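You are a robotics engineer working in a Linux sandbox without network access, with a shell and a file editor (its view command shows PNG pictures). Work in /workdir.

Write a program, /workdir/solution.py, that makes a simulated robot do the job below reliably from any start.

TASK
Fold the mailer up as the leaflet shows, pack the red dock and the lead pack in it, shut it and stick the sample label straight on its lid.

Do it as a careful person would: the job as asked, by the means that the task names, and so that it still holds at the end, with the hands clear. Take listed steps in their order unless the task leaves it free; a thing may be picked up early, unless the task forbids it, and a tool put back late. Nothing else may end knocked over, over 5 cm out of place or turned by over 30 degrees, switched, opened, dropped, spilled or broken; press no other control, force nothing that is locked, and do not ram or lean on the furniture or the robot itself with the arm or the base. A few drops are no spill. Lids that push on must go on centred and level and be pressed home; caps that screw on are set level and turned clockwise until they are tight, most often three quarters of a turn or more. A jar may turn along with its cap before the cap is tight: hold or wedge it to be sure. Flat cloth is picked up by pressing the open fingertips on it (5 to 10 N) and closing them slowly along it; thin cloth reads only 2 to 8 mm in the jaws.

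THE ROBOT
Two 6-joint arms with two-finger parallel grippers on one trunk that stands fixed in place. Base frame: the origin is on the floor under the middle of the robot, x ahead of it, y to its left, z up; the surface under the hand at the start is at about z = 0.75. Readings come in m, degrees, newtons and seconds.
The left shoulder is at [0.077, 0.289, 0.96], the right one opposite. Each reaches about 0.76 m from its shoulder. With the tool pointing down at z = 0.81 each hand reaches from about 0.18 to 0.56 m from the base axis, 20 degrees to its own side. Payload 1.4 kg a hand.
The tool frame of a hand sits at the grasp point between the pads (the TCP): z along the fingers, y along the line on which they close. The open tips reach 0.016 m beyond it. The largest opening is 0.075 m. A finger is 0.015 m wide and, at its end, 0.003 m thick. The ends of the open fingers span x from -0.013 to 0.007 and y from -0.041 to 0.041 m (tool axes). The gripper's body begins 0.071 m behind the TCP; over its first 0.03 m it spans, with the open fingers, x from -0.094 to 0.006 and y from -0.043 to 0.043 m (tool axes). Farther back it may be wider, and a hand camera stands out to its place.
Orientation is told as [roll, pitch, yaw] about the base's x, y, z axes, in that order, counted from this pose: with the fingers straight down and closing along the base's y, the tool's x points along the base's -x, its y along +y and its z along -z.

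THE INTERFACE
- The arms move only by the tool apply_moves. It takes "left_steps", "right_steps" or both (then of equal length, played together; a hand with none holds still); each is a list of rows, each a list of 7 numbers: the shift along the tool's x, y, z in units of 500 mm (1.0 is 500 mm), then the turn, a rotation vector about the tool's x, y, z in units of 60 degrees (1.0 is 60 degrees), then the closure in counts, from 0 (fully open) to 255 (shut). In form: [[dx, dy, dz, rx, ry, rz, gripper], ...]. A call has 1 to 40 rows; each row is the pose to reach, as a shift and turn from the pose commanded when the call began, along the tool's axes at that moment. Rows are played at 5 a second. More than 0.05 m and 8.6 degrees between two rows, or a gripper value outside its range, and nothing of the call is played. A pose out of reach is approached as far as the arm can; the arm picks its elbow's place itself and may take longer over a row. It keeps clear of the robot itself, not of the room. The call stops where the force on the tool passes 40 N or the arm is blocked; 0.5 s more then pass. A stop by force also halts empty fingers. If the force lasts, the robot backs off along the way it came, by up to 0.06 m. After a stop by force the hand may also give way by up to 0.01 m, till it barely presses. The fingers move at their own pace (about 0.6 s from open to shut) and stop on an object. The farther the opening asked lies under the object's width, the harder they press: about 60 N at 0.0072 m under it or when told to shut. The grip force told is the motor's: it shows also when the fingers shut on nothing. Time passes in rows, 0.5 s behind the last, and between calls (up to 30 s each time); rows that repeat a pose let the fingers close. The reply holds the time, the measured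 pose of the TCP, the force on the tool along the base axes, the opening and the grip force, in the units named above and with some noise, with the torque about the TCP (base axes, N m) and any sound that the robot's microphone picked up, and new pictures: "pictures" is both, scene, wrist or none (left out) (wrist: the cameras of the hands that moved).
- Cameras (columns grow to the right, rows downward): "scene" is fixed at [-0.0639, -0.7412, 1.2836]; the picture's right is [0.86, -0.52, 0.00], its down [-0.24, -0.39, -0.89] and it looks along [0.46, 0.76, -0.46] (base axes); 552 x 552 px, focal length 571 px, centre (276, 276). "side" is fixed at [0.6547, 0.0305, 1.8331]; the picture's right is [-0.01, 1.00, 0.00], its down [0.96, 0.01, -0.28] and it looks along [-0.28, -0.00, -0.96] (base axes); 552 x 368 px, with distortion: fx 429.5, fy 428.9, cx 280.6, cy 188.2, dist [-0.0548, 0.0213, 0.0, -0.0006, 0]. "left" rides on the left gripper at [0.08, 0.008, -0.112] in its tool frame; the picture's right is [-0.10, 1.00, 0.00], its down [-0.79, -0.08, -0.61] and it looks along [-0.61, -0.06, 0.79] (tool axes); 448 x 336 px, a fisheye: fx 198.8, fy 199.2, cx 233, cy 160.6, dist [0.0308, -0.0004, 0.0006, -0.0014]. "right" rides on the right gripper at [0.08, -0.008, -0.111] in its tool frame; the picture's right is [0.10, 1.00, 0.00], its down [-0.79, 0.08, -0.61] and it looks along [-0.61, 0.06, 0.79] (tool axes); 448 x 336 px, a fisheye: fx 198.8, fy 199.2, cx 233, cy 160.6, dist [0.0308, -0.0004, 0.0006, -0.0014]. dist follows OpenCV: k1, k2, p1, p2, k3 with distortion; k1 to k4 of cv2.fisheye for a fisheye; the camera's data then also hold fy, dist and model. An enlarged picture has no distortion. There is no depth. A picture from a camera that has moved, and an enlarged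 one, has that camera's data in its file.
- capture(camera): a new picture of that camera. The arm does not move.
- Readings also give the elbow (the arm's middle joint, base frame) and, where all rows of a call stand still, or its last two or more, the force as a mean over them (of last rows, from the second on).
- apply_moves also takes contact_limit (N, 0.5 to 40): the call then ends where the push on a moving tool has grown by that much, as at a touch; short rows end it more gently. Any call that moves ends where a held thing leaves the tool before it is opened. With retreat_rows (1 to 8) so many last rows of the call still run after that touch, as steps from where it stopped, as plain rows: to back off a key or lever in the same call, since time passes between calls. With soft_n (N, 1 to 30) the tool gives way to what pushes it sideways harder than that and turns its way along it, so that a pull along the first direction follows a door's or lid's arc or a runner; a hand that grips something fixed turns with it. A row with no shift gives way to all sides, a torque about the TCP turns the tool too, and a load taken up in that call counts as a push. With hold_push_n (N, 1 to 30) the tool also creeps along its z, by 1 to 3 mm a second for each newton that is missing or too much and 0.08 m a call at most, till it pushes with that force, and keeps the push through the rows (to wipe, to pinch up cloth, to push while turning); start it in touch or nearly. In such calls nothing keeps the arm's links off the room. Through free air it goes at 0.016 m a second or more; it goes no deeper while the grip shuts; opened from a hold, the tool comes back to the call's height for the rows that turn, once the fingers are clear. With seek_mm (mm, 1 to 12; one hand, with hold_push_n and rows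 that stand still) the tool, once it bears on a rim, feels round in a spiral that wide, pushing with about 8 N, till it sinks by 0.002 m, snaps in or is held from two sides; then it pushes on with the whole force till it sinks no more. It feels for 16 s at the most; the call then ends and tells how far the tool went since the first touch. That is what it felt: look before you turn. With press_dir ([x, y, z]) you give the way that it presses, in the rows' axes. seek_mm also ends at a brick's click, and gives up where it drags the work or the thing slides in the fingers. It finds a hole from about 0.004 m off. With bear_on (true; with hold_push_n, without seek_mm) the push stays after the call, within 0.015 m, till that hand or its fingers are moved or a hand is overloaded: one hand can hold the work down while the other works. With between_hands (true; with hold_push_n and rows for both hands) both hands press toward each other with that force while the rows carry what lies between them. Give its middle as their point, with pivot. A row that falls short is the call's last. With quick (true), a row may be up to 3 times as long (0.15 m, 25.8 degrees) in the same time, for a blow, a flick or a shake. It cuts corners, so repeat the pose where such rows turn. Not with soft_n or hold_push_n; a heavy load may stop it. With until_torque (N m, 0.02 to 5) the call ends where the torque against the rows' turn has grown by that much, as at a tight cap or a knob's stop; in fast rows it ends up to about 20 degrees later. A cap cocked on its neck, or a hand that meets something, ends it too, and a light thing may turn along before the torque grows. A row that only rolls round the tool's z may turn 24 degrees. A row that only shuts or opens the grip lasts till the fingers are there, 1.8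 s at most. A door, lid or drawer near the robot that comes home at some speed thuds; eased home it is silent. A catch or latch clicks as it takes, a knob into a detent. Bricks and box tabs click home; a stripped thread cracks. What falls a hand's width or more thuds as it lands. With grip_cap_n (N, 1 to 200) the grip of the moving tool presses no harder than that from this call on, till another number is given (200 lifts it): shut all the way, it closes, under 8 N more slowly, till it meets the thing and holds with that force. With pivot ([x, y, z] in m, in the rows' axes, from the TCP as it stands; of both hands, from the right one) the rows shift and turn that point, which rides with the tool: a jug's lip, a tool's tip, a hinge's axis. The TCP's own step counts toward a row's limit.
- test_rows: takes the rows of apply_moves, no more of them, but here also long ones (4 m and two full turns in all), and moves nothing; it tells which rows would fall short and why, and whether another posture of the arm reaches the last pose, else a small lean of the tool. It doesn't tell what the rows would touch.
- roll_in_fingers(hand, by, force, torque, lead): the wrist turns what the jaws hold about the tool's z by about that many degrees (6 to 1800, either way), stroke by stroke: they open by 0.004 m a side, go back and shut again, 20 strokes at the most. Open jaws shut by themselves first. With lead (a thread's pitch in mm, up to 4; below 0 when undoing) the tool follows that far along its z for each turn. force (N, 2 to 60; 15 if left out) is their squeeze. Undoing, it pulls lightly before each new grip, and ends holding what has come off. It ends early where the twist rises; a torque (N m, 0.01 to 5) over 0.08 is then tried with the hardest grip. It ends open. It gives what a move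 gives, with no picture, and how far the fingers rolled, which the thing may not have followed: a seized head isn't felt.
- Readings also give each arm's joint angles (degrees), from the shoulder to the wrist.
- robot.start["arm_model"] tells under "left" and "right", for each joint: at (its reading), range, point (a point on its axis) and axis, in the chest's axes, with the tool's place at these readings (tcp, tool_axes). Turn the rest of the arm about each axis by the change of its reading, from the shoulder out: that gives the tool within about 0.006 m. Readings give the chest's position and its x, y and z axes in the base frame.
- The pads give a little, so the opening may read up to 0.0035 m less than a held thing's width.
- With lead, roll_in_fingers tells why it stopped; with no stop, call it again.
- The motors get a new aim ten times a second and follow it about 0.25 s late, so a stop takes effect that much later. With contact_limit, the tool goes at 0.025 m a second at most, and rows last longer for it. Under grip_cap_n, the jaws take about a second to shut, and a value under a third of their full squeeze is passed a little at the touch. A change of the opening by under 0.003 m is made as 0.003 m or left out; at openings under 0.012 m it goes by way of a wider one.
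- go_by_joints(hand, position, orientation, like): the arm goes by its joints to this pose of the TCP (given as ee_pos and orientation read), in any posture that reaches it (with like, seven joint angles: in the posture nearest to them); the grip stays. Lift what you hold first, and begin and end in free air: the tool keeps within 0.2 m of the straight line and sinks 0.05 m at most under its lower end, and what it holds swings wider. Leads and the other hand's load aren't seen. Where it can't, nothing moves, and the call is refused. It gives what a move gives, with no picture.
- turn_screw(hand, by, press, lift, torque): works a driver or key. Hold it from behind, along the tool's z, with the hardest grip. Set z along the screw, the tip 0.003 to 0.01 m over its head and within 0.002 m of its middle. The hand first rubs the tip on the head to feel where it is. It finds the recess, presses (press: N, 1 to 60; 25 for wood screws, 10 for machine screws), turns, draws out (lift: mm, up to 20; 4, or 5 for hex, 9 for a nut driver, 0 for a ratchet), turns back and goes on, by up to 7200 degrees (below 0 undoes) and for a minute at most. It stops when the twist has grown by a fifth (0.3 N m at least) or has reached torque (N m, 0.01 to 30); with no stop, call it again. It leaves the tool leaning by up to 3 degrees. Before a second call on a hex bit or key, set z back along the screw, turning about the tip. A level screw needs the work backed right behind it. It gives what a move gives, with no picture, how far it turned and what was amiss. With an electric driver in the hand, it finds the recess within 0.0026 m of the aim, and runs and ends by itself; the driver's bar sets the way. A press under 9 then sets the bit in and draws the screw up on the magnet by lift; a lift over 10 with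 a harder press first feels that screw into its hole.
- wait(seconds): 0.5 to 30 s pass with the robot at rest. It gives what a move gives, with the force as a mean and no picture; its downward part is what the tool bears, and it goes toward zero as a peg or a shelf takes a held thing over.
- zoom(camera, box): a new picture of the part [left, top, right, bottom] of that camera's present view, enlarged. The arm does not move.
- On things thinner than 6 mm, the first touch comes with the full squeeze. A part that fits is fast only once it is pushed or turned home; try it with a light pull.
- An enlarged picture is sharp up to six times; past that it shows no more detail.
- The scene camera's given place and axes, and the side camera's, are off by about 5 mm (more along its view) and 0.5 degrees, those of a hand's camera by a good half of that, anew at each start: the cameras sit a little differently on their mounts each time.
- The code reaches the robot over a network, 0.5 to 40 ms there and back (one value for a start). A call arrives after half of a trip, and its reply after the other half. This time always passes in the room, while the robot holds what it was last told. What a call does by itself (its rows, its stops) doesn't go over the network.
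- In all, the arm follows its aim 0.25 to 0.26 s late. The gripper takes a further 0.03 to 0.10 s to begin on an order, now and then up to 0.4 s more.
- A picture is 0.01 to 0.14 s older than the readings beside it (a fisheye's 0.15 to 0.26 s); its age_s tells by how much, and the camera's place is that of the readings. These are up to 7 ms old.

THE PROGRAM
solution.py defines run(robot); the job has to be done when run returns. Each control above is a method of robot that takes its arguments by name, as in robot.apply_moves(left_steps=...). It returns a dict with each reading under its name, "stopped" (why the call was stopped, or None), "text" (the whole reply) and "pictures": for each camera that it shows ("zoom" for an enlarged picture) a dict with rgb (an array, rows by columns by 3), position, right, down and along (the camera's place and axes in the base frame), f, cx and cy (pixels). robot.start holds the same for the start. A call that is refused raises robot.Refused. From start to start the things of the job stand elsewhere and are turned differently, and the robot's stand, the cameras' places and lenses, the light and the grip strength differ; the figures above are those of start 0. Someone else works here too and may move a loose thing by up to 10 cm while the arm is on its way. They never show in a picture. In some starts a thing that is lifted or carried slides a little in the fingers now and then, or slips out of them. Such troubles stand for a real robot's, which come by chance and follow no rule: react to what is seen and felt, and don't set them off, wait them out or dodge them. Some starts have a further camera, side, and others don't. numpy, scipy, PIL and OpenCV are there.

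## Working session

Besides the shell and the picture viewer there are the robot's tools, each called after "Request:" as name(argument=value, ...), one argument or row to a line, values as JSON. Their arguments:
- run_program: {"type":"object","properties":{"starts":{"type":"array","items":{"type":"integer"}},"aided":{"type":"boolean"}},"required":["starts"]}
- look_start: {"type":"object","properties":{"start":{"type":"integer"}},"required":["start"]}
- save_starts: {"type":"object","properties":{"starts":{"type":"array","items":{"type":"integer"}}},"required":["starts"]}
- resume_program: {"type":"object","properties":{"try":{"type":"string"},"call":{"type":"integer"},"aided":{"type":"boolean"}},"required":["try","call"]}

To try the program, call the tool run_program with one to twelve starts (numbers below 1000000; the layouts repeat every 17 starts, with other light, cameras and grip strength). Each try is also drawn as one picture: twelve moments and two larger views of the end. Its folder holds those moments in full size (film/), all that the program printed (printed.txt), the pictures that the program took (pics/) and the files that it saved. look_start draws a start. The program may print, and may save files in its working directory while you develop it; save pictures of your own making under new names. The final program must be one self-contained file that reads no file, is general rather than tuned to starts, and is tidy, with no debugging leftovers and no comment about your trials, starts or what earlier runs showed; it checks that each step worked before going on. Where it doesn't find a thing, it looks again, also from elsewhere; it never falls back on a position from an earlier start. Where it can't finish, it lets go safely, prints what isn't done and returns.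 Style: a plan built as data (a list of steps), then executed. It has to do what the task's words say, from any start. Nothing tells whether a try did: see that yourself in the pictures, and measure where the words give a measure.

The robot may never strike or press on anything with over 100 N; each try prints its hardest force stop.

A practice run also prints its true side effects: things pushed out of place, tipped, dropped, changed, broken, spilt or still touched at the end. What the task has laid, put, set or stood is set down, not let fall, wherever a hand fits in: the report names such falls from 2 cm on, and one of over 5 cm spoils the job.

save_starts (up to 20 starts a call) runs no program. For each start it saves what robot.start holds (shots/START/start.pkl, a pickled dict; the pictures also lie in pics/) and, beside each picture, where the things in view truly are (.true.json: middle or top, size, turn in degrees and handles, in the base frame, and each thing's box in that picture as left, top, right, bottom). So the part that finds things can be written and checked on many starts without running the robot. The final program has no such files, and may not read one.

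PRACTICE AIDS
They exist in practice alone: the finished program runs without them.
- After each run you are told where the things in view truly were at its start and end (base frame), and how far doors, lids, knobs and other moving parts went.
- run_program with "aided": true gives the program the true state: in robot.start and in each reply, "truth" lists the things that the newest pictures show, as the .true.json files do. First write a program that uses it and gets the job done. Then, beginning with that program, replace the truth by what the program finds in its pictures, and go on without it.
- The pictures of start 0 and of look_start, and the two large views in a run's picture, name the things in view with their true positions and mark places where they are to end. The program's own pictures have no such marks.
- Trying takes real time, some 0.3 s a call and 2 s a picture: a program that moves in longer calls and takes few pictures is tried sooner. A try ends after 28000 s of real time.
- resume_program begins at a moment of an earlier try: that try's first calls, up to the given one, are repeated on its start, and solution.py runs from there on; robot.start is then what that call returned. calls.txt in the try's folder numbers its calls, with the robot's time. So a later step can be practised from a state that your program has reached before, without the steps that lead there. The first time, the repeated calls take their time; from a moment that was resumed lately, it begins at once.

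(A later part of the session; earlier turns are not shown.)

```bash
cd /workdir && grep -n "" runs/100_start110/log.txt | sed -n '/## roll in the left wall/,$p' | head -110 | cut -c1-200
```

```text
216:## roll in the left wall
217:   plan left 2 1.89 [ 1.4  0.3 -0.4] 0.3 [ 0.6  0.7  0.1 -0.5  0.7]
218:   place 12.7 5.6 1.89 [ 0.385 -0.146] 11
219:   plan left 0.0 [0.]
220:   near 0.74 [ 1.4  0.5 -0.5] [ 0.4 -0.3  0. ]
221:     6 @328 [ 0. -1.  0.] [0. 0.] -99 [] 87/75/0/36 w 2 0
222:     7 @329 [-1.  0. -3.] [ 0.  -0.1] -99 [] 84/75/0/36 w 2 0
223:== @334 t615 q0.77/1 back=75 BEL=89 BER=89 front=84 FEL=89 FER=88 IL=19 lid=-53 WR=36 M 387 -146 10
224:   find dock 0.8
225:   find label 2.3
226:   find pack 1.6
227:## roll in the left wall
228:   plan left 0 0.23 [0.3 0.7 0.1] 0.21 [ 0.9  0.3  0.5 -0.1  1.6]
229:   near 0.67 [-2.1 -0.4 -0.3] [ 0.2 -0.3  0.2]
230:     4 @348 [-3.  1. -3.] [0. 0.] 3/13/48 [4, 12, 48] 84/74/0/36 w 0 0
231:     5 @349 [-2.  3.  0.] [ 0.7 -1.2] 26/12/47 [26, 12, 44] 84/74/0/36 w 0 0
232:     6 @350 [-1. -1.  1.] [-0.4 -0.3] 51/10/43 [50, 12, 42] 84/74/0/36 w 30 30
233:     7 @351 [ 1. -2. -0.] [-0.3 -0.2] 74/8/39 [72, 12, 42] 84/74/0/36 w 64 64
234:     8 @352 [ 3. -2.  3.] [ 0.7 -0.9] 88/10/45 [86, 12, 48] 84/74/0/36 w 64 64
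235:     9 @353 [1. 0. 2.] [-0.8] 91/16/60 [90, 12, 61] 84/74/0/36 w 60 58
236:     10 @354 [2. 1. 2.] [-0.6] 91/15/79 [90, 12, 79] 84/74/0/36 w 51 52
237:     11 @355 [4. 2. 1.] [-0.3] 92/14/100 [90, 12, 100] 84/74/0/36 w 45 46
238:     12 @356 [7. 2. 3.] [-0.1] 90/13/127 [90, 12, 125] 84/74/0/36 w 36 36
239:     13 @357 [ 7.  2. -8.] [0.4] 90/27/128 [90, 32, 125] 84/74/0/36 w 26 26
240:     14 @358 [ 9.  5. -8.] [-1.1] 90/51/129 [90, 55, 125] 84/75/0/36 w 6 2
241:     15 @359 [  9.  -0. -10.] [] 90/52/127 [90, 90, 90] 84/75/0/36 w 6 2
242:     16 @360 [ 12.   1. -13.] [] 90/52/127 [90, 90, 90] 84/75/0/36 w 6 2
243:     17 @361 [7. 4. 4.] [] 90/48/123 [90, 90, 90] 84/75/0/36 w 14 2
244:     18 @362 [10.  3.  8.] [] 90/49/118 [90, 90, 90] 84/75/0/36 w 19 2
245:   near 0.74 [ 2.9 -0.4  2.4] [0.7 1.4 0.3]
246:     2 @369 [-3.  1. -2.] [] 78 [92] 84/78/0/36 w 0 0
247:    again any 90/58/118 84/79/0/36
248:   near 0.55 [1.6 0.  4.6] [-0.1  1.1  1. ]
249:     2 @375 [10.  0. -4.] [] 88 [92] 88/80/0/36 w 0 0
250:    again any 90/69/111 91/81/0/36
251:   near 0.59 [ 9.2 -0.5  0.4] [-0.4  3.9  1.8]
252:     2 @383 [1. 2. 1.] [] 82 [92] 91/82/0/36 w 0 0
253:   ! 384 left hand out of reach, approached as far as the arm can: row 2 (row 2: the arm would meet the other arm; short by 0.008 m and 1.0 degrees)
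254:TROUBLE a move fell short: out of reach
255:TIPPED 0.61
256:   plan left 0.22 [-0.1  1.8 -2.3]
257:   near 0.66 [-2.3 -0.1  3.9] [ 0.5  2.4 -0.3]
258:     2 @397 [ 2. -8. -0.] [] -99 [] 88/72/0/36 w 0 0
259:     3 @398 [ 1. -9.  4.] [] -99 [] 88/72/0/36 w 0 0
260:     4 @399 [  3. -13.   7.] [] -99 [] 88/72/0/36 w 0 0
261:     5 @400 [  1. -12.   0.] [] -99 [] 84/72/0/36 w 0 0
262:== @405 t742 q0.78/1 back=73 BEL=86 BER=73 front=83 FEL=89 FER=85 IL=87(74) lid=-55 OL=43 TL=32(41) tuck=2 WR=37 M 360 -140 -5
263:## fold in the right back ear
264:   plan right 0 0.0 [ 0.5 -0.2 -0.4  0.5 -0.6 -0.3] 0.1 [-0.2  0.6  1.1  0.5 -1.4]
265:   near 0.62 [ 0.5 -0.5  1.6] [ 0.2 -0.3 -0.3]
266:     3 @409 [ 2. -3. -1.] [0.] 96 [92] 83/72/0/36 w 0 0
267:     4 @410 [ 1.  1. -0.] [-0.6] 110 [112] 83/72/0/36 w 0 0
268:     5 @411 [2. 3. 1.] [-0.3] 127 [132] 83/72/0/36 w 0 0
269:     6 @412 [-1. -0.  1.] [0.3] 155 [152] 83/67/0/36 w 0 0
270:== @419 t772 q0.75/1 back=66 BEL=87 BER=96 front=83 FEL=90(88) FER=85 IL=83(74) lid=-54 OL=45(43) TL=32(41) tuck=-2(0?) WR=36 M 360 -140 -5
271:## straighten the front wall
272:   plan right 0.0 [0. 0. 0.]
273:   near 0.78 [-0.9 -1.3 -0.9] [-0.  -0.8  0.2]
274:     2 @424 [4. 2. 1.] [] 92 [92] 92/66/0/36 w 0 0
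275:== @430 t797 q0.76/1 back=66 BEL=87 BER=96 front=90 FEL=89 FER=88 IL=82(74) lid=-55 OL=45 TL=33(41) tuck=-2 WR=36 M 359 -140 -5
276:## straighten the back wall
277:   plan right 0.0 [0. 0. 0.]
278:   near 0.75 [ 0.3 -1.3  2.8] [ 0.2 -0.1 -0. ]
279:     2 @435 [ 2.  1. -2.] [] 86 [92] 90/86/0/36 w 0 0
280:== @441 t822 q0.76/1 back=80(87?) BEL=88 BER=95 front=90 FEL=91(88) FER=88 IL=83(74) lid=-56 OL=46(43) TL=32(41) tuck=-2 WR=36 M 359 -141 -5
281:## roll in the left wall
282:   plan left 2 0.68 [0. 0. 0.] 0.16 [ 0.4  0.5 -0.2  0.3  0.1]
283:   place 2.5 8.5 0.68 [ 0.388 -0.063] 1
284:   plan left 0.0 [0.]
285:   near 0.72 [ 1.7 -2.5  0.1] [ 0.1 -0.3  0.3]
286:     6 @447 [ 0. -5.  1.] [0. 0.] -99 [] 92/78/0/36 w 2 0
287:     7 @448 [ 1. -5.  0.] [-0.1 -0.6] -99 [] 92/78/0/36 w 2 0
288:     7 @449 [ 1. -5.  0.] [-0.1 -1.2] -99 [] 92/78/0/36 w 2 0
289:     7 @450 [ 0. -2.  0.] [-0.1 -1.7] -99 [] 91/78/0/36 w 2 0
290:== @455 t846 q0.77/1 back=79 BEL=88 BER=95 front=90 FEL=91(88) FER=88 IL=82(74) lid=-55 OL=46(43) TL=32(41) tuck=-2 WR=36 M 386 -61 0
291:   find dock 0.8
292:   find label 2.3
293:   find pack 1.6
294:## roll in the left wall
295:   plan left 0 0.31 [0. 0. 0.] 0.19 [ 0.4  0.6 -0.4  0.  -0.2]
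296:   near 0.67 [-2.2 -3.2  1.3] [-0.  -0.1 -0.2]
297:     2 @471 [-1. -9. -4.] [0. 0.] 50/41/74 [56, 12, 102] 90/78/0/36 w 58 58
298:     3 @472 [ 6.  1. -5.] [ 4.1 -2.7] 72/40/69 [72, 12, 102] 90/78/0/36 w 58 58
299:     4 @473 [ 12. -14.  12.] [-3.8] 66/40/69 [90, 12, 102] 90/78/0/36 w 58 58
300:     5 @474 [ 11. -13.   8.] [-2.1] 70/40/69 [90, 12, 61] 90/78/0/36 w 58 58
301:     6 @475 [11. -6.  4.] [-0.9] 80/38/69 [90, 12, 79] 89/79/0/36 w 52 52
302:     7 @476 [11.  1. -5.] [-0.2] 90/31/77 [90, 12, 100] 89/83/0/36 w 46 46
303:     8 @477 [ 16.   6. -20.] [-1.1] 91/4/106 [90, 12, 125] 89/82/0/36 w 41 36
304:TROUBLE the left hand lost its way
305:== @485 t885 q0.76/1 back=79 BEL=86 BER=95 front=89 FEL=91(88) FER=84 IL=67(74) lid=-55 OL=52 TL=32(24) tuck=-2 WR=37 M 386 -60 0
306:## straighten the back wall
307:   plan right 0.0 [0. 0. 0.]
308:   near 0.71 [ 0.6 -0.6  1.5] [0.4 0.7 0.4]
309:     2 @490 [9. 4. 2.] [] 90 [92] 89/90/0/36 w 0 0
310:== @496 t910 q0.77/1 back=80(91?) BEL=87 BER=95 front=89 FEL=90 FER=84 IL=65(74) lid=-55 OL=51 TL=33(24) tuck=-2 WR=36 M 387 -60 0
311:## roll in the left wall
312:   plan left 0 0.33 [0. 0. 0.] 0.2 [ 0.4  0.4 -0.3  0.7  0.2]
313:   near 0.63 [-1.2 -0.6  1.8] [-0.2  0.2 -0.3]
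314:     2 @502 [-0. -8. -5.] [0. 0.] 51/25/74 [56, 12, 86] 89/79/0/36 w 58 58
315:     3 @503 [ 7.  0. -6.] [ 3.9 -2.7] 72/25/74 [72, 12, 86] 89/79/0/36 w 58 58
316:     4 @504 [ 14. -13.  13.] [-4.] 67/27/75 [90, 12, 86] 89/79/0/36 w 58 58
317:     5 @505 [ 12. -11.   8.] [-2.3] 73/28/76 [90, 12, 61] 89/79/0/36 w 58 58
318:     6 @506 [12. -6.  4.] [-1.1] 81/28/81 [90, 12, 79] 89/80/0/36 w 52 52
319:     7 @507 [12.  0. -4.] [-0.3] 90/22/89 [90, 12, 100] 89/83/0/36 w 46 46
320:     8 @508 [ 17.   5. -18.] [-1.] 91/2/111 [90, 12, 125] 89/83/0/36 w 42 36
321:TROUBLE the left hand lost its way
322:== @516 t937 q0.77/1 back=79 BEL=86 BER=96 front=89 FEL=92(88) FER=84 IL=67(74) lid=-55 OL=52 TL=32(23) tuck=-2 WR=37 M 387 -61 0
323:## straighten the back wall
324:   plan right 0.0 [0. 0. 0.]
325:   near 0.69 [ 1.1 -0.2  2. ] [0.4 0.6 0.5]
```

```bash
cd /workdir && cat src/f_rig.py src/e_room.py
```

```text
# ---------------------------------------------------------------- motion
NO_PUSH, FULL_SQUEEZE = np.zeros(3), 200
LEANS = rot(unit(RANDOM.standard_normal((1500, 3))), np.linspace(0, 45, 1500))


class Arm:
    """One arm: its readings, its command, and how its true pose differs from what is read."""

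    def __init__(self, hand, reading):
        self.hand, self.s = hand, SIDE[hand]
        self.offset, self.lean, self.mount = np.zeros(6), np.zeros(6), np.eye(4)
        self.opening, self.sent_opening, self.at_work, self.load = OPEN, OPEN, False, None
        self.update(reading)
        self.relax()

    def update(self, reading):
        h = self.hand
        self.told = pose(tool_axes(*reading[h + '_orientation']), reading[h + '_ee_pos']) @ TIP
        self.q = ik(h, self.told)
        self.width = reading[h + '_gripper_width']
        self.force = np.array(reading[h + '_contact_force'], float)

    def relax(self):
        """The command has become the measured pose."""
        self.command, self.aim, self.push, self.queue = self.q.copy(), self.q.copy(), NO_PUSH, np.zeros((0, 7))

    def error(self, q, lean=0.0):
        return self.offset + SAG * gravity_load(self.hand, q) - BACKLASH * lean

    def true_pose(self, q, lean=0.0):
        return fk(self.hand, q + self.error(q, lean))

    @property
    def pose(self):
        return self.true_pose(self.q, self.lean)

    @property
    def goal(self):
        return self.true_pose(self.aim)

    def solve(self, T):
        """Joint readings at which the hand truly is at T."""
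        q = ik(self.hand, T)
        return q - self.error(q)

    def within_reach(self, T, margin=8):
        """T, leaned about the fingertips no more than the arm needs, or None."""
        leaned = pose(LEANS @ T[:3, :3], T[:3, 3])
        fine = joint_margin(self.solve(leaned)) > margin
        return leaned[fine.argmax()] if fine.any() else None

    def bodies(self, T=None, opening=None, push=None):
        """The arm's balls where it truly is and where its command lies."""
        T, opening, push = (self.goal, self.opening, self.push) if T is None else (T, opening, push)
        q = self.solve(T)
        return arm_balls(self.hand, np.stack([ik(self.hand, T), q + give(self.hand, q, push)]), opening)

    def commands(self, q, openings, pushes):
        """The joint command for each step of a way: led by friction and by the push."""
        leans, last = [], self.aim if self.push.any() or len(self.queue) else self.q
        for step in q:
            self.lean = np.clip(self.lean + (step - last) / np.radians(0.2), -1, 1)
            leans.append(self.lean)
            last = step
        self.aim, self.push, self.opening = q[-1], pushes[-1], openings[-1]
        return np.c_[q + (0.85 * FRICTION + BACKLASH) * np.array(leans) + give(self.hand, q, pushes), openings]

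    def queued(self, count=0):
        """The last command sent and those that wait, the last one repeated till so many wait."""
        rows = np.r_[[[*self.command, self.sent_opening]], self.queue]
        return rows[np.minimum(np.arange(max(count + 1, len(rows))), len(rows) - 1)]

    def rows(self, count):
        """Takes so many commands off the queue, as rows."""
        commands, self.queue = self.queued(count)[1:count + 1], self.queue[count:]
        D = TIP @ inv(fk(self.hand, self.command)) @ fk(self.hand, commands[:, :6]) @ inv(TIP)
        self.command, self.sent_opening = commands[-1, :6], commands[-1, 6]
        closure = np.clip(255 * (1 - commands[:, 6] / OPEN), 0, 255)
        return np.c_[D[:, :3, 3] / 0.5, np.degrees(log_rot(D[:, :3, :3])) / 60, closure].tolist()


def resample(values, counts):
    """Each stretch between two rows of values cut into so many steps."""
    return np.concatenate([np.linspace(a, b, n + 1)[1:] for a, b, n in zip(values, values[1:], counts)])


def steps_for(poses, step, turn):
    distance, angle = gap(poses[:-1], poses[1:])
    return np.ceil(np.maximum(np.maximum(distance / step, angle / turn), 1e-6)).astype(int)


class Rig:
    """Both arms, the cameras and the room."""

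    def __init__(self, robot):
        self.robot, self.reply, self.room, self.clicks, self.squeeze = robot, robot.start, Room(), 0, FULL_SQUEEZE
        self.arms = {hand: Arm(hand, robot.start) for hand in SIDE}
        self.left, self.right = self.arms.values()

    def other(self, arm):
        return self.right if arm is self.left else self.left

    def call(self, name, **arguments):
        try:
            reply = getattr(self.robot, name)(**arguments)
        except self.robot.Refused as refusal:
            if name == 'apply_moves':
                self.relax()
            raise Trouble('a call was refused: %s' % refusal) from None
        if 'left_ee_pos' in reply:
            for line in reply['text'].split('\n'):  # DEV
                if line and not line.startswith(('t:', 'left_', 'right_', 'chest', 'left joints', 'right joints', 'stops so')):  # DEV
                    log('   !', self.robot.n, line[:170])  # DEV
            self.reply = reply
            self.clicks += len(re.findall('heard:.*click', reply['text']))
            for arm in self.arms.values():
                arm.update(reply)
        return reply

    def enqueue(self, arm, commands):
        """Queues joint commands in rows that are short enough, as early as the other arm's queue leaves room for them."""
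        other, commands = self.other(arm), np.r_[arm.queued()[-1:], commands]
        commands = resample(commands, steps_for(fk(arm.hand, commands[:, :6]) @ inv(TIP), 0.046, 8.2))
        start, theirs = len(arm.queue), other.queue[len(arm.queue):]
        if len(theirs):
            mine, theirs = arm_balls(arm.hand, commands[:, :6], commands[:, 6]), arm_balls(other.hand, theirs[:, :6], theirs[:, 6])
            apart = np.array([(norm(theirs[:, :, None] - balls) - RADII[:, None] - RADII).min((1, 2)) for balls in mine])
            row, their_row = np.nonzero(apart < np.minimum(0.03, apart[:, -1:] - 0.003))
            start += min(max(their_row - row + 3, default=0), len(theirs))
        arm.queue = np.r_[arm.queued(start)[1:], commands]

    def flush(self):
        """Plays all that is queued. Card that gives way between the fingers ends a call and drops both commands, but not the move."""
        while count := min(40, max(len(arm.queue) for arm in self.arms.values())):
            queues = {arm: arm.queued() for arm in self.arms.values()}
            reply = self.call('apply_moves', **{arm.hand + '_steps': arm.rows(count) for arm in queues if len(arm.queue)}, grip_cap_n=self.squeeze)
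            if gave_way := re.search(r'row (\d+).*left the tool', reply['stopped'] or ''):
                for arm in queues:
                    arm.command, arm.queue = arm.q.copy(), arm.queue[:0]
                for arm, queue in queues.items():
                    self.enqueue(arm, queue[min(int(gave_way[1]), len(queue) - 1):])
            elif reply['stopped'] or 'out of reach' in reply['text']:
                self.relax()
                raise Trouble('a move fell short: %s' % (reply['stopped'] or 'out of reach'))

    def relax(self):
        """Sends each hand to where it is, so that its command is known again."""
        for hand, arm in self.arms.items():
            with contextlib.suppress(Trouble):
                self.call('go_by_joints', hand=hand, position=list(self.reply[hand + '_ee_pos']), orientation=list(self.reply[hand + '_orientation']))
            arm.relax()

    def wait(self, seconds):
        self.flush()
        self.call('wait', seconds=seconds)

    def move(self, arm, poses, opening=None, push=NO_PUSH, step=0.028, turn=5.0):
        """Queues straight lines through the poses, leaning a little at the end of its reach."""
        poses = np.r_[[arm.goal], np.reshape(poses, (-1, 4, 4))]
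        for k in np.nonzero(joint_margin(arm.solve(poses)) < 1.5)[0]:
            if k and (leaned := arm.within_reach(poses[k], 2.5)) is not None and gap(leaned, poses[k])[1] < 8:
                poses[k] = leaned
        extras = np.zeros((len(poses), 7))
        extras[0], extras[1:, 0], extras[1:, 1:] = [arm.opening, *wrench(arm.push)], arm.opening if opening is None else opening, wrench(push)
        change, swing = np.diff(extras, axis=0), np.degrees(abs(np.diff(arm.solve(poses), axis=0))).max(1)
        counts = np.ceil(np.max([steps_for(poses, step, turn), norm(change[:, 1:4] / [2.5, 2.5, 5.5]), abs(change[:, 0]) / 0.014, swing / 6], 0)).astype(int)
        q = arm.solve(np.concatenate([blend(A, B, np.arange(1, n + 1) / n) for A, B, n in zip(poses, poses[1:], counts)]))
        if joint_margin(q).min() < 1:
            raise Trouble('the %s hand cannot reach %s' % (arm.hand, np.round(poses[-1, :3, 3], 2)))
        extras = resample(extras, counts)
        self.enqueue(arm, arm.commands(q, extras[:, 0], extras[:, 1:]))

    def travel(self, arm, T, opening=None, touching=()):
        """Queues a curve through free air to T that keeps the arm clear, and a load no lower than at its ends."""
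        opening = arm.opening if opening is None else opening
        first, last, others = arm.aim, arm.solve(T), Sweep(self.other(arm).bodies())
        if joint_margin(last) < 1:
            raise Trouble('the %s hand cannot reach %s' % (arm.hand, np.round(T[:3, 3], 2)))
        scale = np.radians([12, 12, 15, 15, 15, 20])

        def curve(X, t):
            t = t[:, None]
            return first + (last - first) * t + 3 * t * (1 - t) * scale * ((1 - t) * X[:, None, :6] + t * X[:, None, 6:])

        def opening_at(t):
            return arm.opening + (opening - arm.opening) * np.clip(3 * t - 1, 0, 1)

        def tightness(X):
            t = (1 - np.cos(np.linspace(0, np.pi, 22))) / 2
            q = curve(X, t)
            balls = arm_balls(arm.hand, q + arm.error((first + last) / 2), opening_at(t))
            balls = balls.reshape(-1, *balls.shape[2:])
            tight = np.maximum(self.room.crowding(balls, touching=touching), others.crowding(balls)).reshape(len(X), -1)
            tips = balls[:, 0].reshape(len(X), -1, 3)
            away = np.minimum(norm(tips - tips[:, :1]), norm(tips - tips[:, -1:]))
            loose = self.room.crowding(balls - np.clip(0.3 * away, 0, 0.02).reshape(-1, 1, 1) * EZ, touching=touching).reshape(len(X), -1)
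            sunk = bool(arm.load) * (tips[:, [0, -1], 2].min(1, keepdims=True) - tips[..., 2]) / 0.018
            return np.max([tight, 0.6 * np.minimum(loose, 1.5), strain(q), sunk], 0)

        def cost(X):
            tight = tightness(X)
            return (tight ** 2).max(1) + (tight ** 2).mean(1) + 0.01 * (X ** 2).sum(1)
        x = np.zeros(12)
        straight = tightness(x[None])[0]
        if straight.max() > max(0.3, straight[0], straight[-1]) + 0.05:
            x = search(cost, 12, count=24, rounds=6)[1]
            if tightness(x[None]).max() > max(0.92, straight[0] + 0.1):
                raise Trouble('no way for the %s hand to %s' % (arm.hand, np.round(T[:3, 3], 2)))
        t = np.linspace(0, 1, 41)
        distance, angle = gap(*(lambda P: (P[:-1], P[1:]))(fk(arm.hand, curve(x[None], t)[0])))
        length = np.r_[0, np.cumsum(np.maximum(distance / 0.038, angle / 7.0) + 1e-6)]
        n = int(np.ceil(length[-1])) + 1
        even = np.arange(1, n + 1) / n
        t = np.interp(length[-1] * (even - 0.1 * np.sin(2 * np.pi * even) / np.pi), length, t)
        self.enqueue(arm, arm.commands(curve(x[None], t)[0], opening_at(t), np.zeros((n, 3))))

    def free_pose(self, arm, T, others=None):
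        """The pose nearest to T in which the arm has room, or None."""
        T = arm.within_reach(T)
        if T is None:
            return None
        others = others or Sweep(self.other(arm).bodies())

        def poses(X):
            return shift(0.02 * X[..., :3]) @ T @ pose(rv(0.2 * X[..., 3:]), np.zeros(3))

        def tightness(X):
            q = ik(arm.hand, poses(X))
            balls = arm_balls(arm.hand, q, OPEN)
            return np.max([strain(q - arm.offset), self.room.crowding(balls), others.crowding(balls)], 0)
        if tightness(np.zeros((1, 6))) < 0.4:
            return T
        x = search(lambda X: 30 * tightness(X) ** 2 + (X ** 2).sum(1), 6, count=30, rounds=5)[1]
        return poses(x) if tightness(x[None]) < 0.6 else None

    def rise(self, arm, height=0.05):
        """Draws the hand back along its fingers and upward."""
        T = arm.goal
        T = shift(height * unit(EZ - T[:3, 2])) @ T
        leaned = arm.within_reach(T, 3)
        self.move(arm, T if leaned is None else leaned, step=0.015)

    def clear_way(self, arm, bodies):
        """Sends the arm toward its home if it stands where the other one is to go."""
        sweep = Sweep(bodies)
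        if sweep.crowding(arm.bodies()).max() > 0:
            T = self.free_pose(arm, home_pose(arm), sweep)
            self.travel(arm, home_pose(arm) if T is None else T)

    def grip(self, arm, opening, squeeze=FULL_SQUEEZE):
        """The squeeze holds till the next grip."""
        self.flush()
        self.squeeze = squeeze
        self.move(arm, [arm.goal] * 3, opening, arm.push)
        self.flush()

    def calm(self, arm):
        """Queues a rest that is long enough for a sharp picture."""
        self.move(arm, [arm.goal] * 3)

    def settle(self, arm, tolerance=0.0012, tries=3):
        """Nudges each joint until the hand is where it was sent."""
        self.flush()
        for _ in range(tries):
            if gap(arm.pose, arm.goal)[0] < tolerance:
                break
            miss = arm.aim + BACKLASH * arm.lean - arm.q
            onward = miss * arm.lean > 0
            back = ~onward & (np.abs(miss) > np.radians([0.3, 0.15, 0.17, 0.3, 0.4, 0.6]))
            arm.lean = np.where(back, np.sign(miss), arm.lean)
            lead = arm.command + miss * (onward | back) + back * (1.5 * FRICTION + 2 * BACKLASH) * arm.lean
            self.enqueue(arm, [[*lead, arm.opening]])
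            self.flush()

    def hand_view(self, arm, box=None):
        """A picture from a hand at rest, placed by the arm's true pose."""
        self.flush()
        if box is None:
            view = View(self.call('capture', camera=arm.hand)['pictures'][arm.hand])
        else:
            view = View(self.call('zoom', camera=arm.hand, box=list(box))['pictures']['zoom'])
        view.T = arm.pose @ arm.mount @ inv(arm.told) @ view.told
        return view


# ---------------------------------------------------------------- room for the arms
def slab(outline, low, high):
    """The bounding planes of a convex outline that is thick from low to high."""
    corners = cv2.convexHull(np.float32(outline)[:, :2] * 1000)
    corners = cv2.approxPolyDP(corners, 1.5, True)[:, 0] / 1000
    sides = np.insert(ConvexHull(corners).equations, 2, 0, 1)
    return np.r_[np.resize(sides, (8, 4)), [[0, 0, 1, -high], [0, 0, -1, low]]]


def block(T, length, width, low, high):
    return slab(np.array([[1, 1], [1, -1], [-1, -1], [-1, 1]]) * [length / 2, width / 2], low, high) @ inv(T)


PANEL_SLABS = np.array([slab(outline, 0, CARD) for _, _, _, outline in PANELS.values()])
BODY = {'trunk': block(shift(0.055 * EX), 0.2, 0.81, 0.0, 0.925),
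        **{hand + ' shoulder': block(shift([0.06, 0.3 * s, 0]), 0.11, 0.1, 0.9, 1.03) for hand, s in SIDE.items()}}
BENCH_CORNER, BENCH_CELL = np.array([0.0, -0.8, TABLE_Z]), 0.008
WANTED = np.clip(0.15 * FROM_TIP, 0.002, 0.015)


def slab_distances(slabs, points):
    d = np.float32(slabs.swapaxes(0, 1).reshape(-1, 4)) @ np.float32(np.insert(points.reshape(-1, 3), 3, 1, 1).T)
    d = d.reshape(10, len(slabs), *points.shape[:-1])
    side, face = d[:8].max(0), d[8:].max(0)
    return np.hypot(np.maximum(side, 0), np.maximum(face, 0)) + np.minimum(np.maximum(side, face), 0)


class Room:
    """The mailer as it was last seen, and what else stands on the bench."""

    def __init__(self):
        self.M, self.folds, self.worked, self.tried = None, {}, {}, Counter()
        self.places, self.things, self.bench, self.unseen = {}, {}, None, BODY['trunk']
        self.clicked, self.packed, self.carried, self.wing_arm = set(), set(), 0, None
        self.placed, self.label, self.pressed = set(), None, False

    def free_bench(self, points):
        return map_coordinates(self.bench, np.moveaxis((points - BENCH_CORNER) / BENCH_CELL, -1, 0)[:2], order=1, mode='nearest')

    def crowding(self, balls, folds=None, touching=(), reach=0.03, moves=None):
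        """For each arm in a batch: 0 with room to spare, 1 where it touches something, more where it cuts into it.

        The last bit of the fingers may touch what is named in touching. moves shifts the mailer, for each arm anew."""
        names, slabs, near = ['bench', 'unseen', *BODY, *self.things], [], balls[:, :-4]
        d = [near[None, ..., 2] - TABLE_Z - CARD, slab_distances(np.array([self.unseen, *BODY.values(), *self.things.values()]), near)]
        if self.M is not None:
            for k, (name, T) in enumerate(panel_poses(self.M, {**self.folds, **(folds or {})}).items()):
                if T[2, 2] < 0.999 or abs(T[2, 3] - TABLE_Z) > 0.002:
                    names.append(name)
                    slabs.append(PANEL_SLABS[k] @ inv(T))
        if slabs:
            d.append(slab_distances(np.array(slabs), near if moves is None else apply(inv(moves), near)))
        d = np.concatenate(d) - RADII[:-4]
        for k, name in enumerate(names):
            if name in touching:
                d[k][:, FROM_TIP[:-4] < (0.015 if name == 'bench' else reach)] = 1
        return np.maximum(1 - d.min(0) / WANTED[:-4], 0).max(1)


class Sweep:
    """The space that an arm takes up, as a grid of distances."""
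    CELL, FAR = 0.008, 0.075

    def __init__(self, balls):
        balls = np.c_[balls.reshape(-1, 3), np.resize(RADII, balls.size // 3)]
        balls = balls[np.unique(np.round(balls / [0.004, 0.004, 0.004, 0.001]), axis=0, return_index=True)[1]]
        self.corner = balls[:, :3].min(0) - 0.135
        self.grid = np.full(np.ceil((balls[:, :3].max(0) + 0.135 - self.corner) / self.CELL).astype(int), self.FAR, np.float32)
        for *centre, radius in balls:
            at, n = (centre - self.corner) / self.CELL, (radius + self.FAR) / self.CELL
            window = tuple(slice(int(c - n) + 1, int(c + n) + 1) for c in at)
            x, y, z = (np.float32((np.arange(w.start, w.stop) - c) * self.CELL) ** 2 for w, c in zip(window, at))
            np.minimum(self.grid[window], np.sqrt(x[:, None, None] + y[:, None] + z) - np.float32(radius), out=self.grid[window])

    def crowding(self, balls):
        d = map_coordinates(self.grid, np.moveaxis((balls - self.corner) / self.CELL, -1, 0), order=1, cval=self.FAR)
        return np.maximum(1 - ((d - RADII).min(-1) - 0.006) / 0.02, 0)


def near_trunk(balls):
    """0 for a hand that is well clear of the trunk, 1 where the robot would refuse the command."""
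    hand = slice(len(RADII) - sum(map(len, LINKS.values())))
    return np.maximum(1.6 - (slab_distances(BODY['trunk'][None], balls[:, hand])[0] - RADII[hand]).min(1) / 0.018, 0)


def strain(q):
    """0 for joints well inside their range, 1 at a stop."""
    return np.maximum(1 - joint_margin(q) / 12, 0)
```

```bash
cd /workdir && cat exp/dev.py exp/k1.py exp/m2.py mk.sh; cat rolls.py; python3 rolls.py 100 | head -60
```

```text
import pickle, os
np.set_printoptions(precision=3, suppress=True, linewidth=170)
def wrap(degrees, period=360): return (degrees + period / 2) % period - period / 2
def save(name,img): cv2.imwrite(name+'.png',np.ascontiguousarray(img[...,::-1]))
def fzoom(rig,cn,p,rad,name=None):
    V=rig.fixed[cn]
    u,v=V.project(p);k=V.f[0]*rad/np.linalg.norm(p-V.T[:3,3]);a=V.size[0]/V.size[1]
    r=rig.call('zoom',camera=cn,box=[int(max(0,u-k*a)),int(max(0,v-k)),int(min(V.size[0],u+k*a)),int(min(V.size[1],v+k))])
    if name: save(name,r['pictures']['zoom']['rgb'])
    return r
SHORT={'front wall':'front','back wall':'back','lid':'lid','tuck flap':'tuck'}
for _s in SIDE:
    SHORT.update({_s+' front ear':'front ear '+_s,_s+' back ear':'back ear '+_s,_s+' lid wing':'wing '+_s,_s+' outer wall':'outer '+_s,_s+' wall top':'top '+_s,_s+' inner wall':'inner '+_s})
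def tfolds(r):
    return {SHORT.get(t['name'][7:],t['name']):t['now'] for t in r.get('truth',[]) if 'now' in t and t['name'].startswith('mailer')}
def tM(r):
    for t in r.get('truth',[]):
        if t['name']=='mailer': return t['centre'],t['yaw']+90,t['tilt']
def abbr(k): return ''.join(w[0] for w in k.split()).upper() if ' ' in k else k
def tstr(r): return ' '.join('%s=%.0f'%(abbr(k),v) for k,v in sorted(tfolds(r).items()) if abs(v)>0.7)+' M=%s'%(tM(r),)
SEEN={};LASTM=[None];FRESH=[{}]
class Counted:
    def __init__(s,robot,n=0): s.robot=robot;s.n=n;s.last='';s.start=robot.start;s.Refused=robot.Refused
    def __getattr__(s,k):
        f=getattr(s.robot,k)
        def g(**kw):
            s.n+=1;s.last=k;r=f(**kw);SEEN.update(tfolds(r));FRESH[0]={**({} if k=='apply_moves' else FRESH[0]),**tfolds(r)};LASTM[0]=true_M(r) if true_M(r) is not None else LASTM[0]
            return r
        return g
def state_of(rig,extra={}):
    rest={k:v for k,v in rig.__dict__.items() if k not in('robot','reply','arms','left','right','room','fixed')}
    fixed={k:{n:x for n,x in v.__dict__.items() if n not in('rgb','smooth')} for k,v in getattr(rig,'fixed',{}).items()}
    return pickle.dumps((rig.robot.n,{h:a.__dict__ for h,a in rig.arms.items()},fixed,extra,rig.room.__dict__,rest))
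AUTO={};_call=Rig.call
def _logged(rig,name,**kw):
    r=_call(rig,name,**kw)
    if 'left_ee_pos' in r: AUTO[rig.robot.n]=state_of(rig)
    return r
Rig.call=_logged
def checkpoint(rig,name,**extra):
    rig.flush()
    if rig.robot.last not in('apply_moves','wait'): rig.wait(0.5)
    open('ck_%s.pkl'%name,'wb').write(state_of(rig,extra))
    log('CK',name,'call',rig.robot.n)
def load_state(path):
    if '@' in path: d,n=path.split('@');return pickle.loads(pickle.load(open('/workdir/runs/%s/auto.pkl'%d,'rb'))[int(n)])
    return pickle.load(open('/workdir/runs/'+path,'rb'))
def restore(robot,path):
    if ',' in path: path=min(path.split(','),key=lambda p:sum(norm(a['told'][:3,3]-robot.start[h+'_ee_pos']) for h,a in load_state(p)[1].items()))
    n,arms,fixed,extra,room,rest=load_state(path)
    rig=Rig(Counted(robot,n));rig.room.__dict__.update(room);rig.__dict__.update(rest)
    rig.room.packed=set(rig.room.packed);rig.room.placed=rig.room.placed if isinstance(rig.room.placed,set) else set()
    for h in arms: rig.arms[h].__dict__.update(arms[h])
    rig.fixed={}
    for k,d in fixed.items(): v=View.__new__(View);v.__dict__=d;rig.fixed[k]=v
    return rig,extra
def true_M(r):
    T={t['name']:t for t in r.get('truth',[])}
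    if 'mailer' not in T: return None
    c=T['mailer']['centre'];yaws=[T['mailer']['yaw']+90]
    for n,o in(('front wall',90),('back wall',-90),('left outer wall',0),('right outer wall',180)):
        if 'mailer '+n in T: a=T['mailer '+n]['axis'];yaws.append(yaws[0]+wrap(np.degrees(np.arctan2(a[1],a[0]))-o-yaws[0]))
    return flat_pose(c[0],c[1],np.mean(yaws))
def true_look(rig,expect={}):
    """aided stand-in for the cameras"""
    rig.flush();r=rig.reply if SEEN else rig.call('capture',camera='scene')
    if not r.get('truth'): rig.room.folds.update(expect);return
    f=SEEN;M=LASTM[0]
    rig.room.folds.update({**{k:0 for k in PANELS if k!="floor"},**rig.room.folds,**f})
    if M is not None:
        if not hasattr(rig,'tfix'): rig.tfix=inv(M)@rig.room.M;rig.tworld=rig.room.M@inv(M)
        rig.room.M=rig.tworld@M
    log('== @%d t%.0f'%(rig.robot.n,rig.reply['t']),' '.join('%s=%.0f'%(abbr(k),v) for k,v in sorted(rig.room.folds.items()) if abs(v)>1.5),'M',(rig.room.M[:2,3]*1e3).round(),round(float(yaw_of(rig.room.M)),1))
def hand_pose(p,fingers,camera):
    z=unit(fingers);x=unit(np.asarray(camera,float)-z*(z@np.asarray(camera,float)))
    return pose(np.array([x,np.cross(z,x),z]).T,mm(*p))
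def at(T,p): return pose(T[:3,:3],mm(*p))
def rel(M,a): return ((inv(M)@a.pose)[:3,3]*1e3).round(1)
WATCH=[]
def layout(i):
    import json,glob
    return {t['name']:t for f in glob.glob('/workdir/shots/%d/pics/*.true.json'%i) for t in json.load(open(f))['things']}
def true_things(rig):
    if "feeder" in rig.room.things: return
    """dev: obstacles of a start from the saved truth"""
    L=[layout(i) for i in range(17)]
    T=min(L,key=lambda T:norm(rig.room.M[:2,3]-T['mailer']['centre'][:2])+0.002*abs(yaw_of(rig.room.M)-T['mailer']['yaw']-90) if 'mailer' in T else 9)
    for n,m in(('red dock','dock'),('lead pack','pack'),('sample tray','tray'),('sample label','label')):
        if n in T: t=T[n];rig.room.things[m]=block(getattr(rig,'tworld',np.eye(4))@flat_pose(*t['centre'][:2],t['yaw']),*t['size'][:2],0,t['foot_top_z'][1]-TABLE_Z)
    t=T['sample label'];y=wrap(t['yaw']+90-yaw_of(rig.room.M),180)+yaw_of(rig.room.M)
    rig.room.things['feeder']=block(getattr(rig,'tworld',np.eye(4))@flat_pose(*t['centre'][:2],y)@shift(mm(40,0,0)),0.115,0.105,0,0.075)
def home(rig):
    for a in rig.arms.values():
        if gap(a.goal,home_pose(a))[0]>0.01: rig.travel(a,home_pose(a))
def ang(rig,*names): f=SEEN;return '/'.join('%.0f'%f.get(n,-99) for n in names)
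def why(st,room,others=None):
    """dev: tightness per key and kind"""
    arm=st.arm;log('why',arm.hand,st.x.round(1))
    for n,(k,T,push) in enumerate(zip(st.keys,st.poses(st.x[None]),st.pushes)):
        q=ik(arm.hand,T);b=arm_balls(arm.hand,q,k['opening']);led=q-arm.offset+give(arm.hand,q,push)
        tc=st.touching if st.meets<=n<len(st.keys)-1 else ();c=room.crowding(b,k['folds'],tc,st.reach)[0];w=''
        if c>0.4:
            bb=np.repeat(b,len(RADII),0);bb[~np.eye(len(RADII),dtype=bool)]=[0.4,0,2];cc=room.crowding(bb,k['folds'],tc,st.reach);j=cc.argmax();w='ball%d@%s'%(j,(apply(inv(room.M),b[0,j])*1e3).round())
        s=max(strain(q-arm.offset)[0],strain(led)[0]);o=others.crowding(b)[0] if others else 0
        if max(c,s,o)>0.4: log('  key',n,'room %.1f %s strain %.1f %s other %.1f'%(c,w,s,np.degrees(q[0]).round() if s>0.4 else '',o))
def log(*a):
    with open('log.txt','a') as f: print(*a,file=f)
def _one_thread():
    import ctypes
    cv2.setNumThreads(1)
        for f in('scipy_openblas_set_num_threads64_','scipy_openblas_set_num_threads','openblas_set_num_threads64_','openblas_set_num_threads'):
            if hasattr(ctypes.CDLL(l),f): getattr(ctypes.CDLL(l),f)(1)
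_one_thread()
def run(robot):
    import traceback
    try: main(robot)
    except Exception: log(''.join(l for l in traceback.format_exc().splitlines(True) if not l.strip().startswith(('~','^')))[-500:])
    pickle.dump(AUTO,open('auto.pkl','wb'))
STEP=['']
def dump(rig,name,clues,**more):
    pickle.dump(dict(views=[dict(c.view.__dict__,smooth=None) for c in clues],balls=np.concatenate([arm_balls(a.hand,ik(a.hand,a.pose),a.width) for a in rig.arms.values()]),room=rig.room.__dict__,seen=dict(SEEN),fresh=set(FRESH[0]),trueM=LASTM[0],step=STEP[0],**more),open('%s_%03d.pkl'%(name,rig.robot.n),'wb'))
def report(rig,sure=0,n=0):
    rig.wait(0.5);F=rig.room.folds;assert rig.reply['t']<TMAX[0]
    log('== @%d t%.0f q%.2f/%d'%(rig.robot.n,rig.reply['t'],sure,n),' '.join('%s=%.0f'%(abbr(k),v)+('(%.0f%s)'%(SEEN[k],'' if k in FRESH[0] else '?') if abs(SEEN.get(k,v)-v)>2.5 else '') for k,v in sorted(F.items()) if abs(v)>1.5 or abs(SEEN.get(k,0))>2.5),'M',*(rig.room.M[:2,3]*1e3).round().astype(int),round(float(yaw_of(rig.room.M))))
FILM=[];FILMED=[''];TMAX=[1e9]
def snap(rig,name=None):
    for cam in FILM*any(w in STEP[0] for w in FILMED):
        if cam in rig.fixed: fzoom(rig,cam,apply(rig.room.M,mm(40,0,70)),0.16,'f%03d_%s'%(rig.robot.n,cam))
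        elif cam in SIDE: save('f%03d_%s'%(rig.robot.n,cam),rig.call('capture',camera=cam)['pictures'][cam]['rgb'])
def main(robot):
    rig=restore(robot,RESUME)[0] if RESUME else Rig(Counted(robot))
    WATCH[:]=['front','back','wing left','wing right'];TMAX[0]=1800;FILM[:]=['scene'];FILMED[:]=['shut','roll in the right']
    execute(rig,PLAN)
    clear_hands(rig);rig.wait(5);log('END',tstr(rig.reply),[(t['name'],t['centre'],t['yaw']) for t in rig.reply.get('truth',[]) if 'label' in t['name']])
def main(robot):
    rig=restore(robot,RESUME)[0]
    WATCH[:]=['front','back'];TMAX[0]=1500;FILM[:]=['scene']
    execute(rig,[s._replace(tries=2) for s in PLAN if s.name=='roll in the right wall'])
#!/bin/bash
# ./mk.sh exp/x.py [RUN@call] : library + dev helpers + experiment
cd /workdir; cat src/[a-x]_*.py exp/dev.py $1 > solution.py; echo "RESUME='$2'" >> solution.py; python3 -m py_compile solution.py
import glob,re,sys
for run in sorted(sum((glob.glob('/workdir/runs/%s*'%p) for p in sys.argv[1:]),[])):
    txt=open(run+'/log.txt').read()
    for sec in re.split(r'^## ',txt,flags=re.M):
        if sec.startswith('roll in'):
            ks={}
            for m in re.finditer(r'^ +(\d+) @(\d+) \[(.*?)\] \[.*?\] (\S+) \[.*?\] (\S+) w (\d+)',sec,flags=re.M): ks.setdefault(int(m[1]),m)
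            if 14 not in ks or 2 in ks and int(ks[2][2])<int(ks[14][2]): continue
            print(run[-11:].replace('_start',' '),sec[12],'@'+ks[4][2],*['%s'%ks[k][4].split('/',k>8)[-1] for k in(4,8,9,11,13,14,16,17,18) if k in ks],'|',ks[max(ks)][5],'miss',[int(float(v)) for v in ks[min(14,max(ks))][3].split()],'CLICK'*('click' in sec),'again'*('again' in sec),'STOP'*('its limit' in sec),'REACH'*('out of reach' in sec))
00 105 r @511 12/8/44 84/12/55 13/63 13/103 19/140 54/126 55/124 58/121 66/114 | 90/88/40/0 miss [2, -4, -1] CLICK again  
00 106 l @321 10/9/44 91/10/44 16/66 13/101 28/130 54/126 55/124 56/124 57/123 | 82/80/41/1 miss [2, 5, -1] CLICK again  
00 106 r @409 13/8/44 84/12/56 13/67 11/107 17/140 53/126 55/124 61/119 70/110 | 90/88/41/1 miss [3, -2, 0] CLICK again  
00 107 l @353 6/13/45 90/13/45 16/62 14/103 32/129 52/128 51/127 51/127 53/126 | 88/79/0/41 miss [3, 3, 0]   STOP 
00 107 r @479 13/8/47 82/11/59 13/62 13/104 20/139 54/126 55/124 60/120 67/113 | 91/88/0/41 miss [6, -3, 0] CLICK again  
00 108 l @361 5/13/46 91/13/43 19/55 18/98 30/130 54/126 56/124 56/123 57/122 | 82/80/44/0 miss [5, 4, 0]  again  
00 108 r @544 7/9/46 80/12/57 14/64 12/106 19/139 54/126 55/124 59/120 66/114 | 91/88/44/0 miss [3, -6, 0] CLICK again  
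00 109 l @325 12/15/35 91/17/37 31/46 59/56 60/103 60/120 60/120 63/117 65/115 | 84/81/40/1 miss [5, 5, 2] CLICK again  
00 109 r @392 12/10/43 76/15/62 14/60 15/101 18/140 54/126 55/124 57/122 81/99 | 90/88/40/-0 miss [6, -4, 1] CLICK   
00 110 l @348 3/13/48 88/10/45 16/60 14/100 27/128 51/129 52/127 48/123 49/118 | 84/75/0/36 miss [9, 5, -8]  again  REACH
00 112 l @341 14/8/41 90/11/47 14/65 12/108 29/131 54/126 57/123 61/119 64/116 | 85/81/38/1 miss [4, 4, 1] CLICK again  
00 112 r @484 9/10/49 88/10/50 15/63 12/105 18/140 54/126 55/124 62/118 67/113 | 90/90/38/1 miss [4, -3, 0] CLICK again  
00 114 l @313 14/10/39 90/13/42 23/58 22/98 29/131 54/126 56/124 60/119 63/117 | 90/81/38/0 miss [4, 6, 2] CLICK again  
00 114 r @401 8/10/48 85/12/53 14/64 12/104 18/140 53/127 55/124 61/119 71/109 | 91/88/38/0 miss [6, -5, 1] CLICK again  
00 117 l @349 13/11/40 91/13/42 22/57 20/96 31/131 54/125 58/121 64/116 66/114 | 82/81/27/1 miss [10, 2, 6]  again  
00 117 r @450 10/11/42 90/12/41 18/55 16/100 20/139 54/126 55/124 58/122 64/116 | 90/88/27/1 miss [5, -6, -2] CLICK again  
00 120 l @290 13/11/39 90/12/41 22/56 21/97 26/133 54/126 56/124 60/120 65/115 | 86/81/1/40 miss [5, 5, 2] CLICK again  
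00 120 r @340 13/7/43 83/12/55 14/66 11/108 18/140 54/126 55/124 66/114 72/109 | 90/88/1/40 miss [3, -6, -1] CLICK again  
00 121 l @324 12/8/45 81/12/60 13/62 13/104 26/132 54/125 55/124 59/121 63/117 | 85/81/1/34 miss [5, 4, 0] CLICK again  
00 121 r @415 8/12/42 90/13/41 19/58 17/99 19/140 53/126 55/124 60/120 67/113 | 91/88/1/34 miss [4, -5, 2] CLICK again  
```

```bash
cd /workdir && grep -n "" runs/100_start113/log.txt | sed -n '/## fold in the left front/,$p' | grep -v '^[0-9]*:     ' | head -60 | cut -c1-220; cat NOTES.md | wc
```

```text
119:## fold in the left front ear
120:   plan left 3 1.02 [-1.3 -0.  -1.8 -0.6  0.   1.6] 0.06 [ 0.5 -0.2  0.2  0.4 -1.5]
121:   place 14.8 4.2 1.02 [ 0.401 -0.059] 0
122:   plan left 0.0 [0.]
123:   near 0.69 [ 0.9 -1.1 -1. ] [ 0.5 -0.4  0.4]
126:== @218 t404 q0.76/1 back=66 BEL=89 BER=92 front=87 FEL=-10 FER=-10 lid=-59(-51?) WR=41 M 402 -59 0
127:   find dock 0.7
128:   find label 2.6
129:   find pack 2.1
130:## fold in the left front ear
131:   plan left 3 1.07 [-0.2 -0.1  2.   0.5  0.1 -1.4] 1.26 [0. 0. 0. 0. 0.]
132:   place 29.2 2.5 1.26 [ 0.407 -0.062] 5
133:   plan left 0.0 [0.]
134:   near 0.69 [ 1.1 -1.9  0.6] [ 0.2 -0.   0.3]
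137:== @238 t434 q0.78/1 back=66 BEL=89 BER=92 front=86 FEL=-11 FER=-11 lid=-59 WR=41 M 403 -61 4
138:   find dock 0.7
139:   find label 2.5
140:   find pack 2.1
141:## fold in the left front ear
142:   plan left 0 0.32 [-1.5  1.6  1.2  0.3 -0.2  0.2] 0.0 [0. 0. 0. 0. 0.]
143:   near 0.76 [-3.1  1.8 -0.3] [ 0.3  0.6 -0.1]
152:== @267 t478 q0.75/1 back=66 BEL=89 BER=92(89) front=80 FEL=91 FER=-10 lid=-59 WR=41 M 404 -61 4
153:## fold in the right front ear
154:   plan right 0 0.11 [ 1.4  0.5  0.4 -0.1 -0.2  0.2] 0.0 [0. 0. 0. 0. 0.]
155:   near 0.77 [-1.7 -0.4 -0.7] [-0.   0.4 -0.6]
164:== @285 t512 q0.75/1 back=66 BEL=89 BER=91 front=79 FEL=91 FER=89 lid=-59 WR=41 M 405 -60 4
165:## kink the left flap
166:   plan left 0 0.25 [ 1.4  0.3 -0.3  0.1 -1.5] 0.0 [0. 0. 0. 0. 0.]
167:   near 0.73 [-1.2 -0.1  1. ] [-0.   0.3 -0.2]
168:    feel [0.7]
169:    feel [-2.7 -2.8]
174:== @300 t537 q0.77/1 back=66 BEL=89 BER=92 front=78 FEL=91 FER=89 IL=13 lid=-59 TL=2 WR=41 M 404 -61 4
175:## straighten the front wall
176:   plan left 0.0 [0. 0. 0.]
177:   near 0.65 [-0.4 -1.6  0.4] [ 0.1 -0.1 -0.1]
179:== @310 t562 q0.80/1 back=66 BEL=89 BER=91 front=88(92?) FEL=90 FER=89 IL=12(15) lid=-59 TL=3(-0) WR=41 M 404 -61 4
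180:## straighten the back wall
181:   plan left 0.0 [0. 0. 0.]
182:   near 0.68 [-0.1 -1.1  2.7] [-0.1  0.  -0.3]
184:== @320 t587 q0.80/1 back=80(84?) BEL=89 BER=91 front=89 FEL=90 FER=89 IL=11(15) lid=-59 TL=4(-0) WR=41 M 404 -60 4
185:## roll in the left wall
186:   plan left 3 1.24 [-1.5  1.7  2.5] 0.14 [ 0.4  0.5 -0.2  0.2 -0. ]
187:   place 43.7 3.3 1.24 [ 0.373 -0.066] 5
188:why left [-1.5  1.7  2.5]
189:  key 0 room 0.0  strain 0.4 [ 22.   8. 168. -46.  96.  41.] other 0.0
190:  key 2 room 1.2 ball14@[ -6. 273.  82.] strain 0.0  other 0.0
191:  key 3 room 0.9 ball14@[ -6. 243.  82.] strain 0.0  other 0.0
192:why right [ 0.4  0.5 -0.2  0.2 -0. ]
193:TROUBLE there is no room for both hands
194:== @325 t593 q0.79/1 back=80(84?) BEL=89 BER=91 front=89 FEL=90 FER=88 IL=10(15) lid=-59 TL=5(-0) WR=41 M 405 -60 4
195:## straighten the back wall
196:   plan left 0.0 [0. 0. 0.]
197:   near 0.68 [ 0.  -0.4  2.4] [-0.1  0.1 -0.4]
199:== @337 t619 q0.80/1 back=80(90?) BEL=89 BER=91 front=89 FEL=90 FER=88 IL=9(15) lid=-59 TL=5(-0) WR=41 M 405 -59 4
200:## roll in the left wall
201:   plan left 3 1.26 [-1.6  1.8  2.3] 0.21 [ 0.4  0.7  0.1 -0.6  0.2]
202:   place 42.1 3.3 1.26 [ 0.369 -0.068] 3
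203:why left [-1.6  1.8  2.3]
204:  key 0 room 0.0  strain 0.5 [ 22.   8. 168. -48.  96.  40.] other 0.0
205:  key 2 room 1.3 ball14@[ -7. 272.  82.] strain 0.0  other 0.0
     77    1680    9798
```

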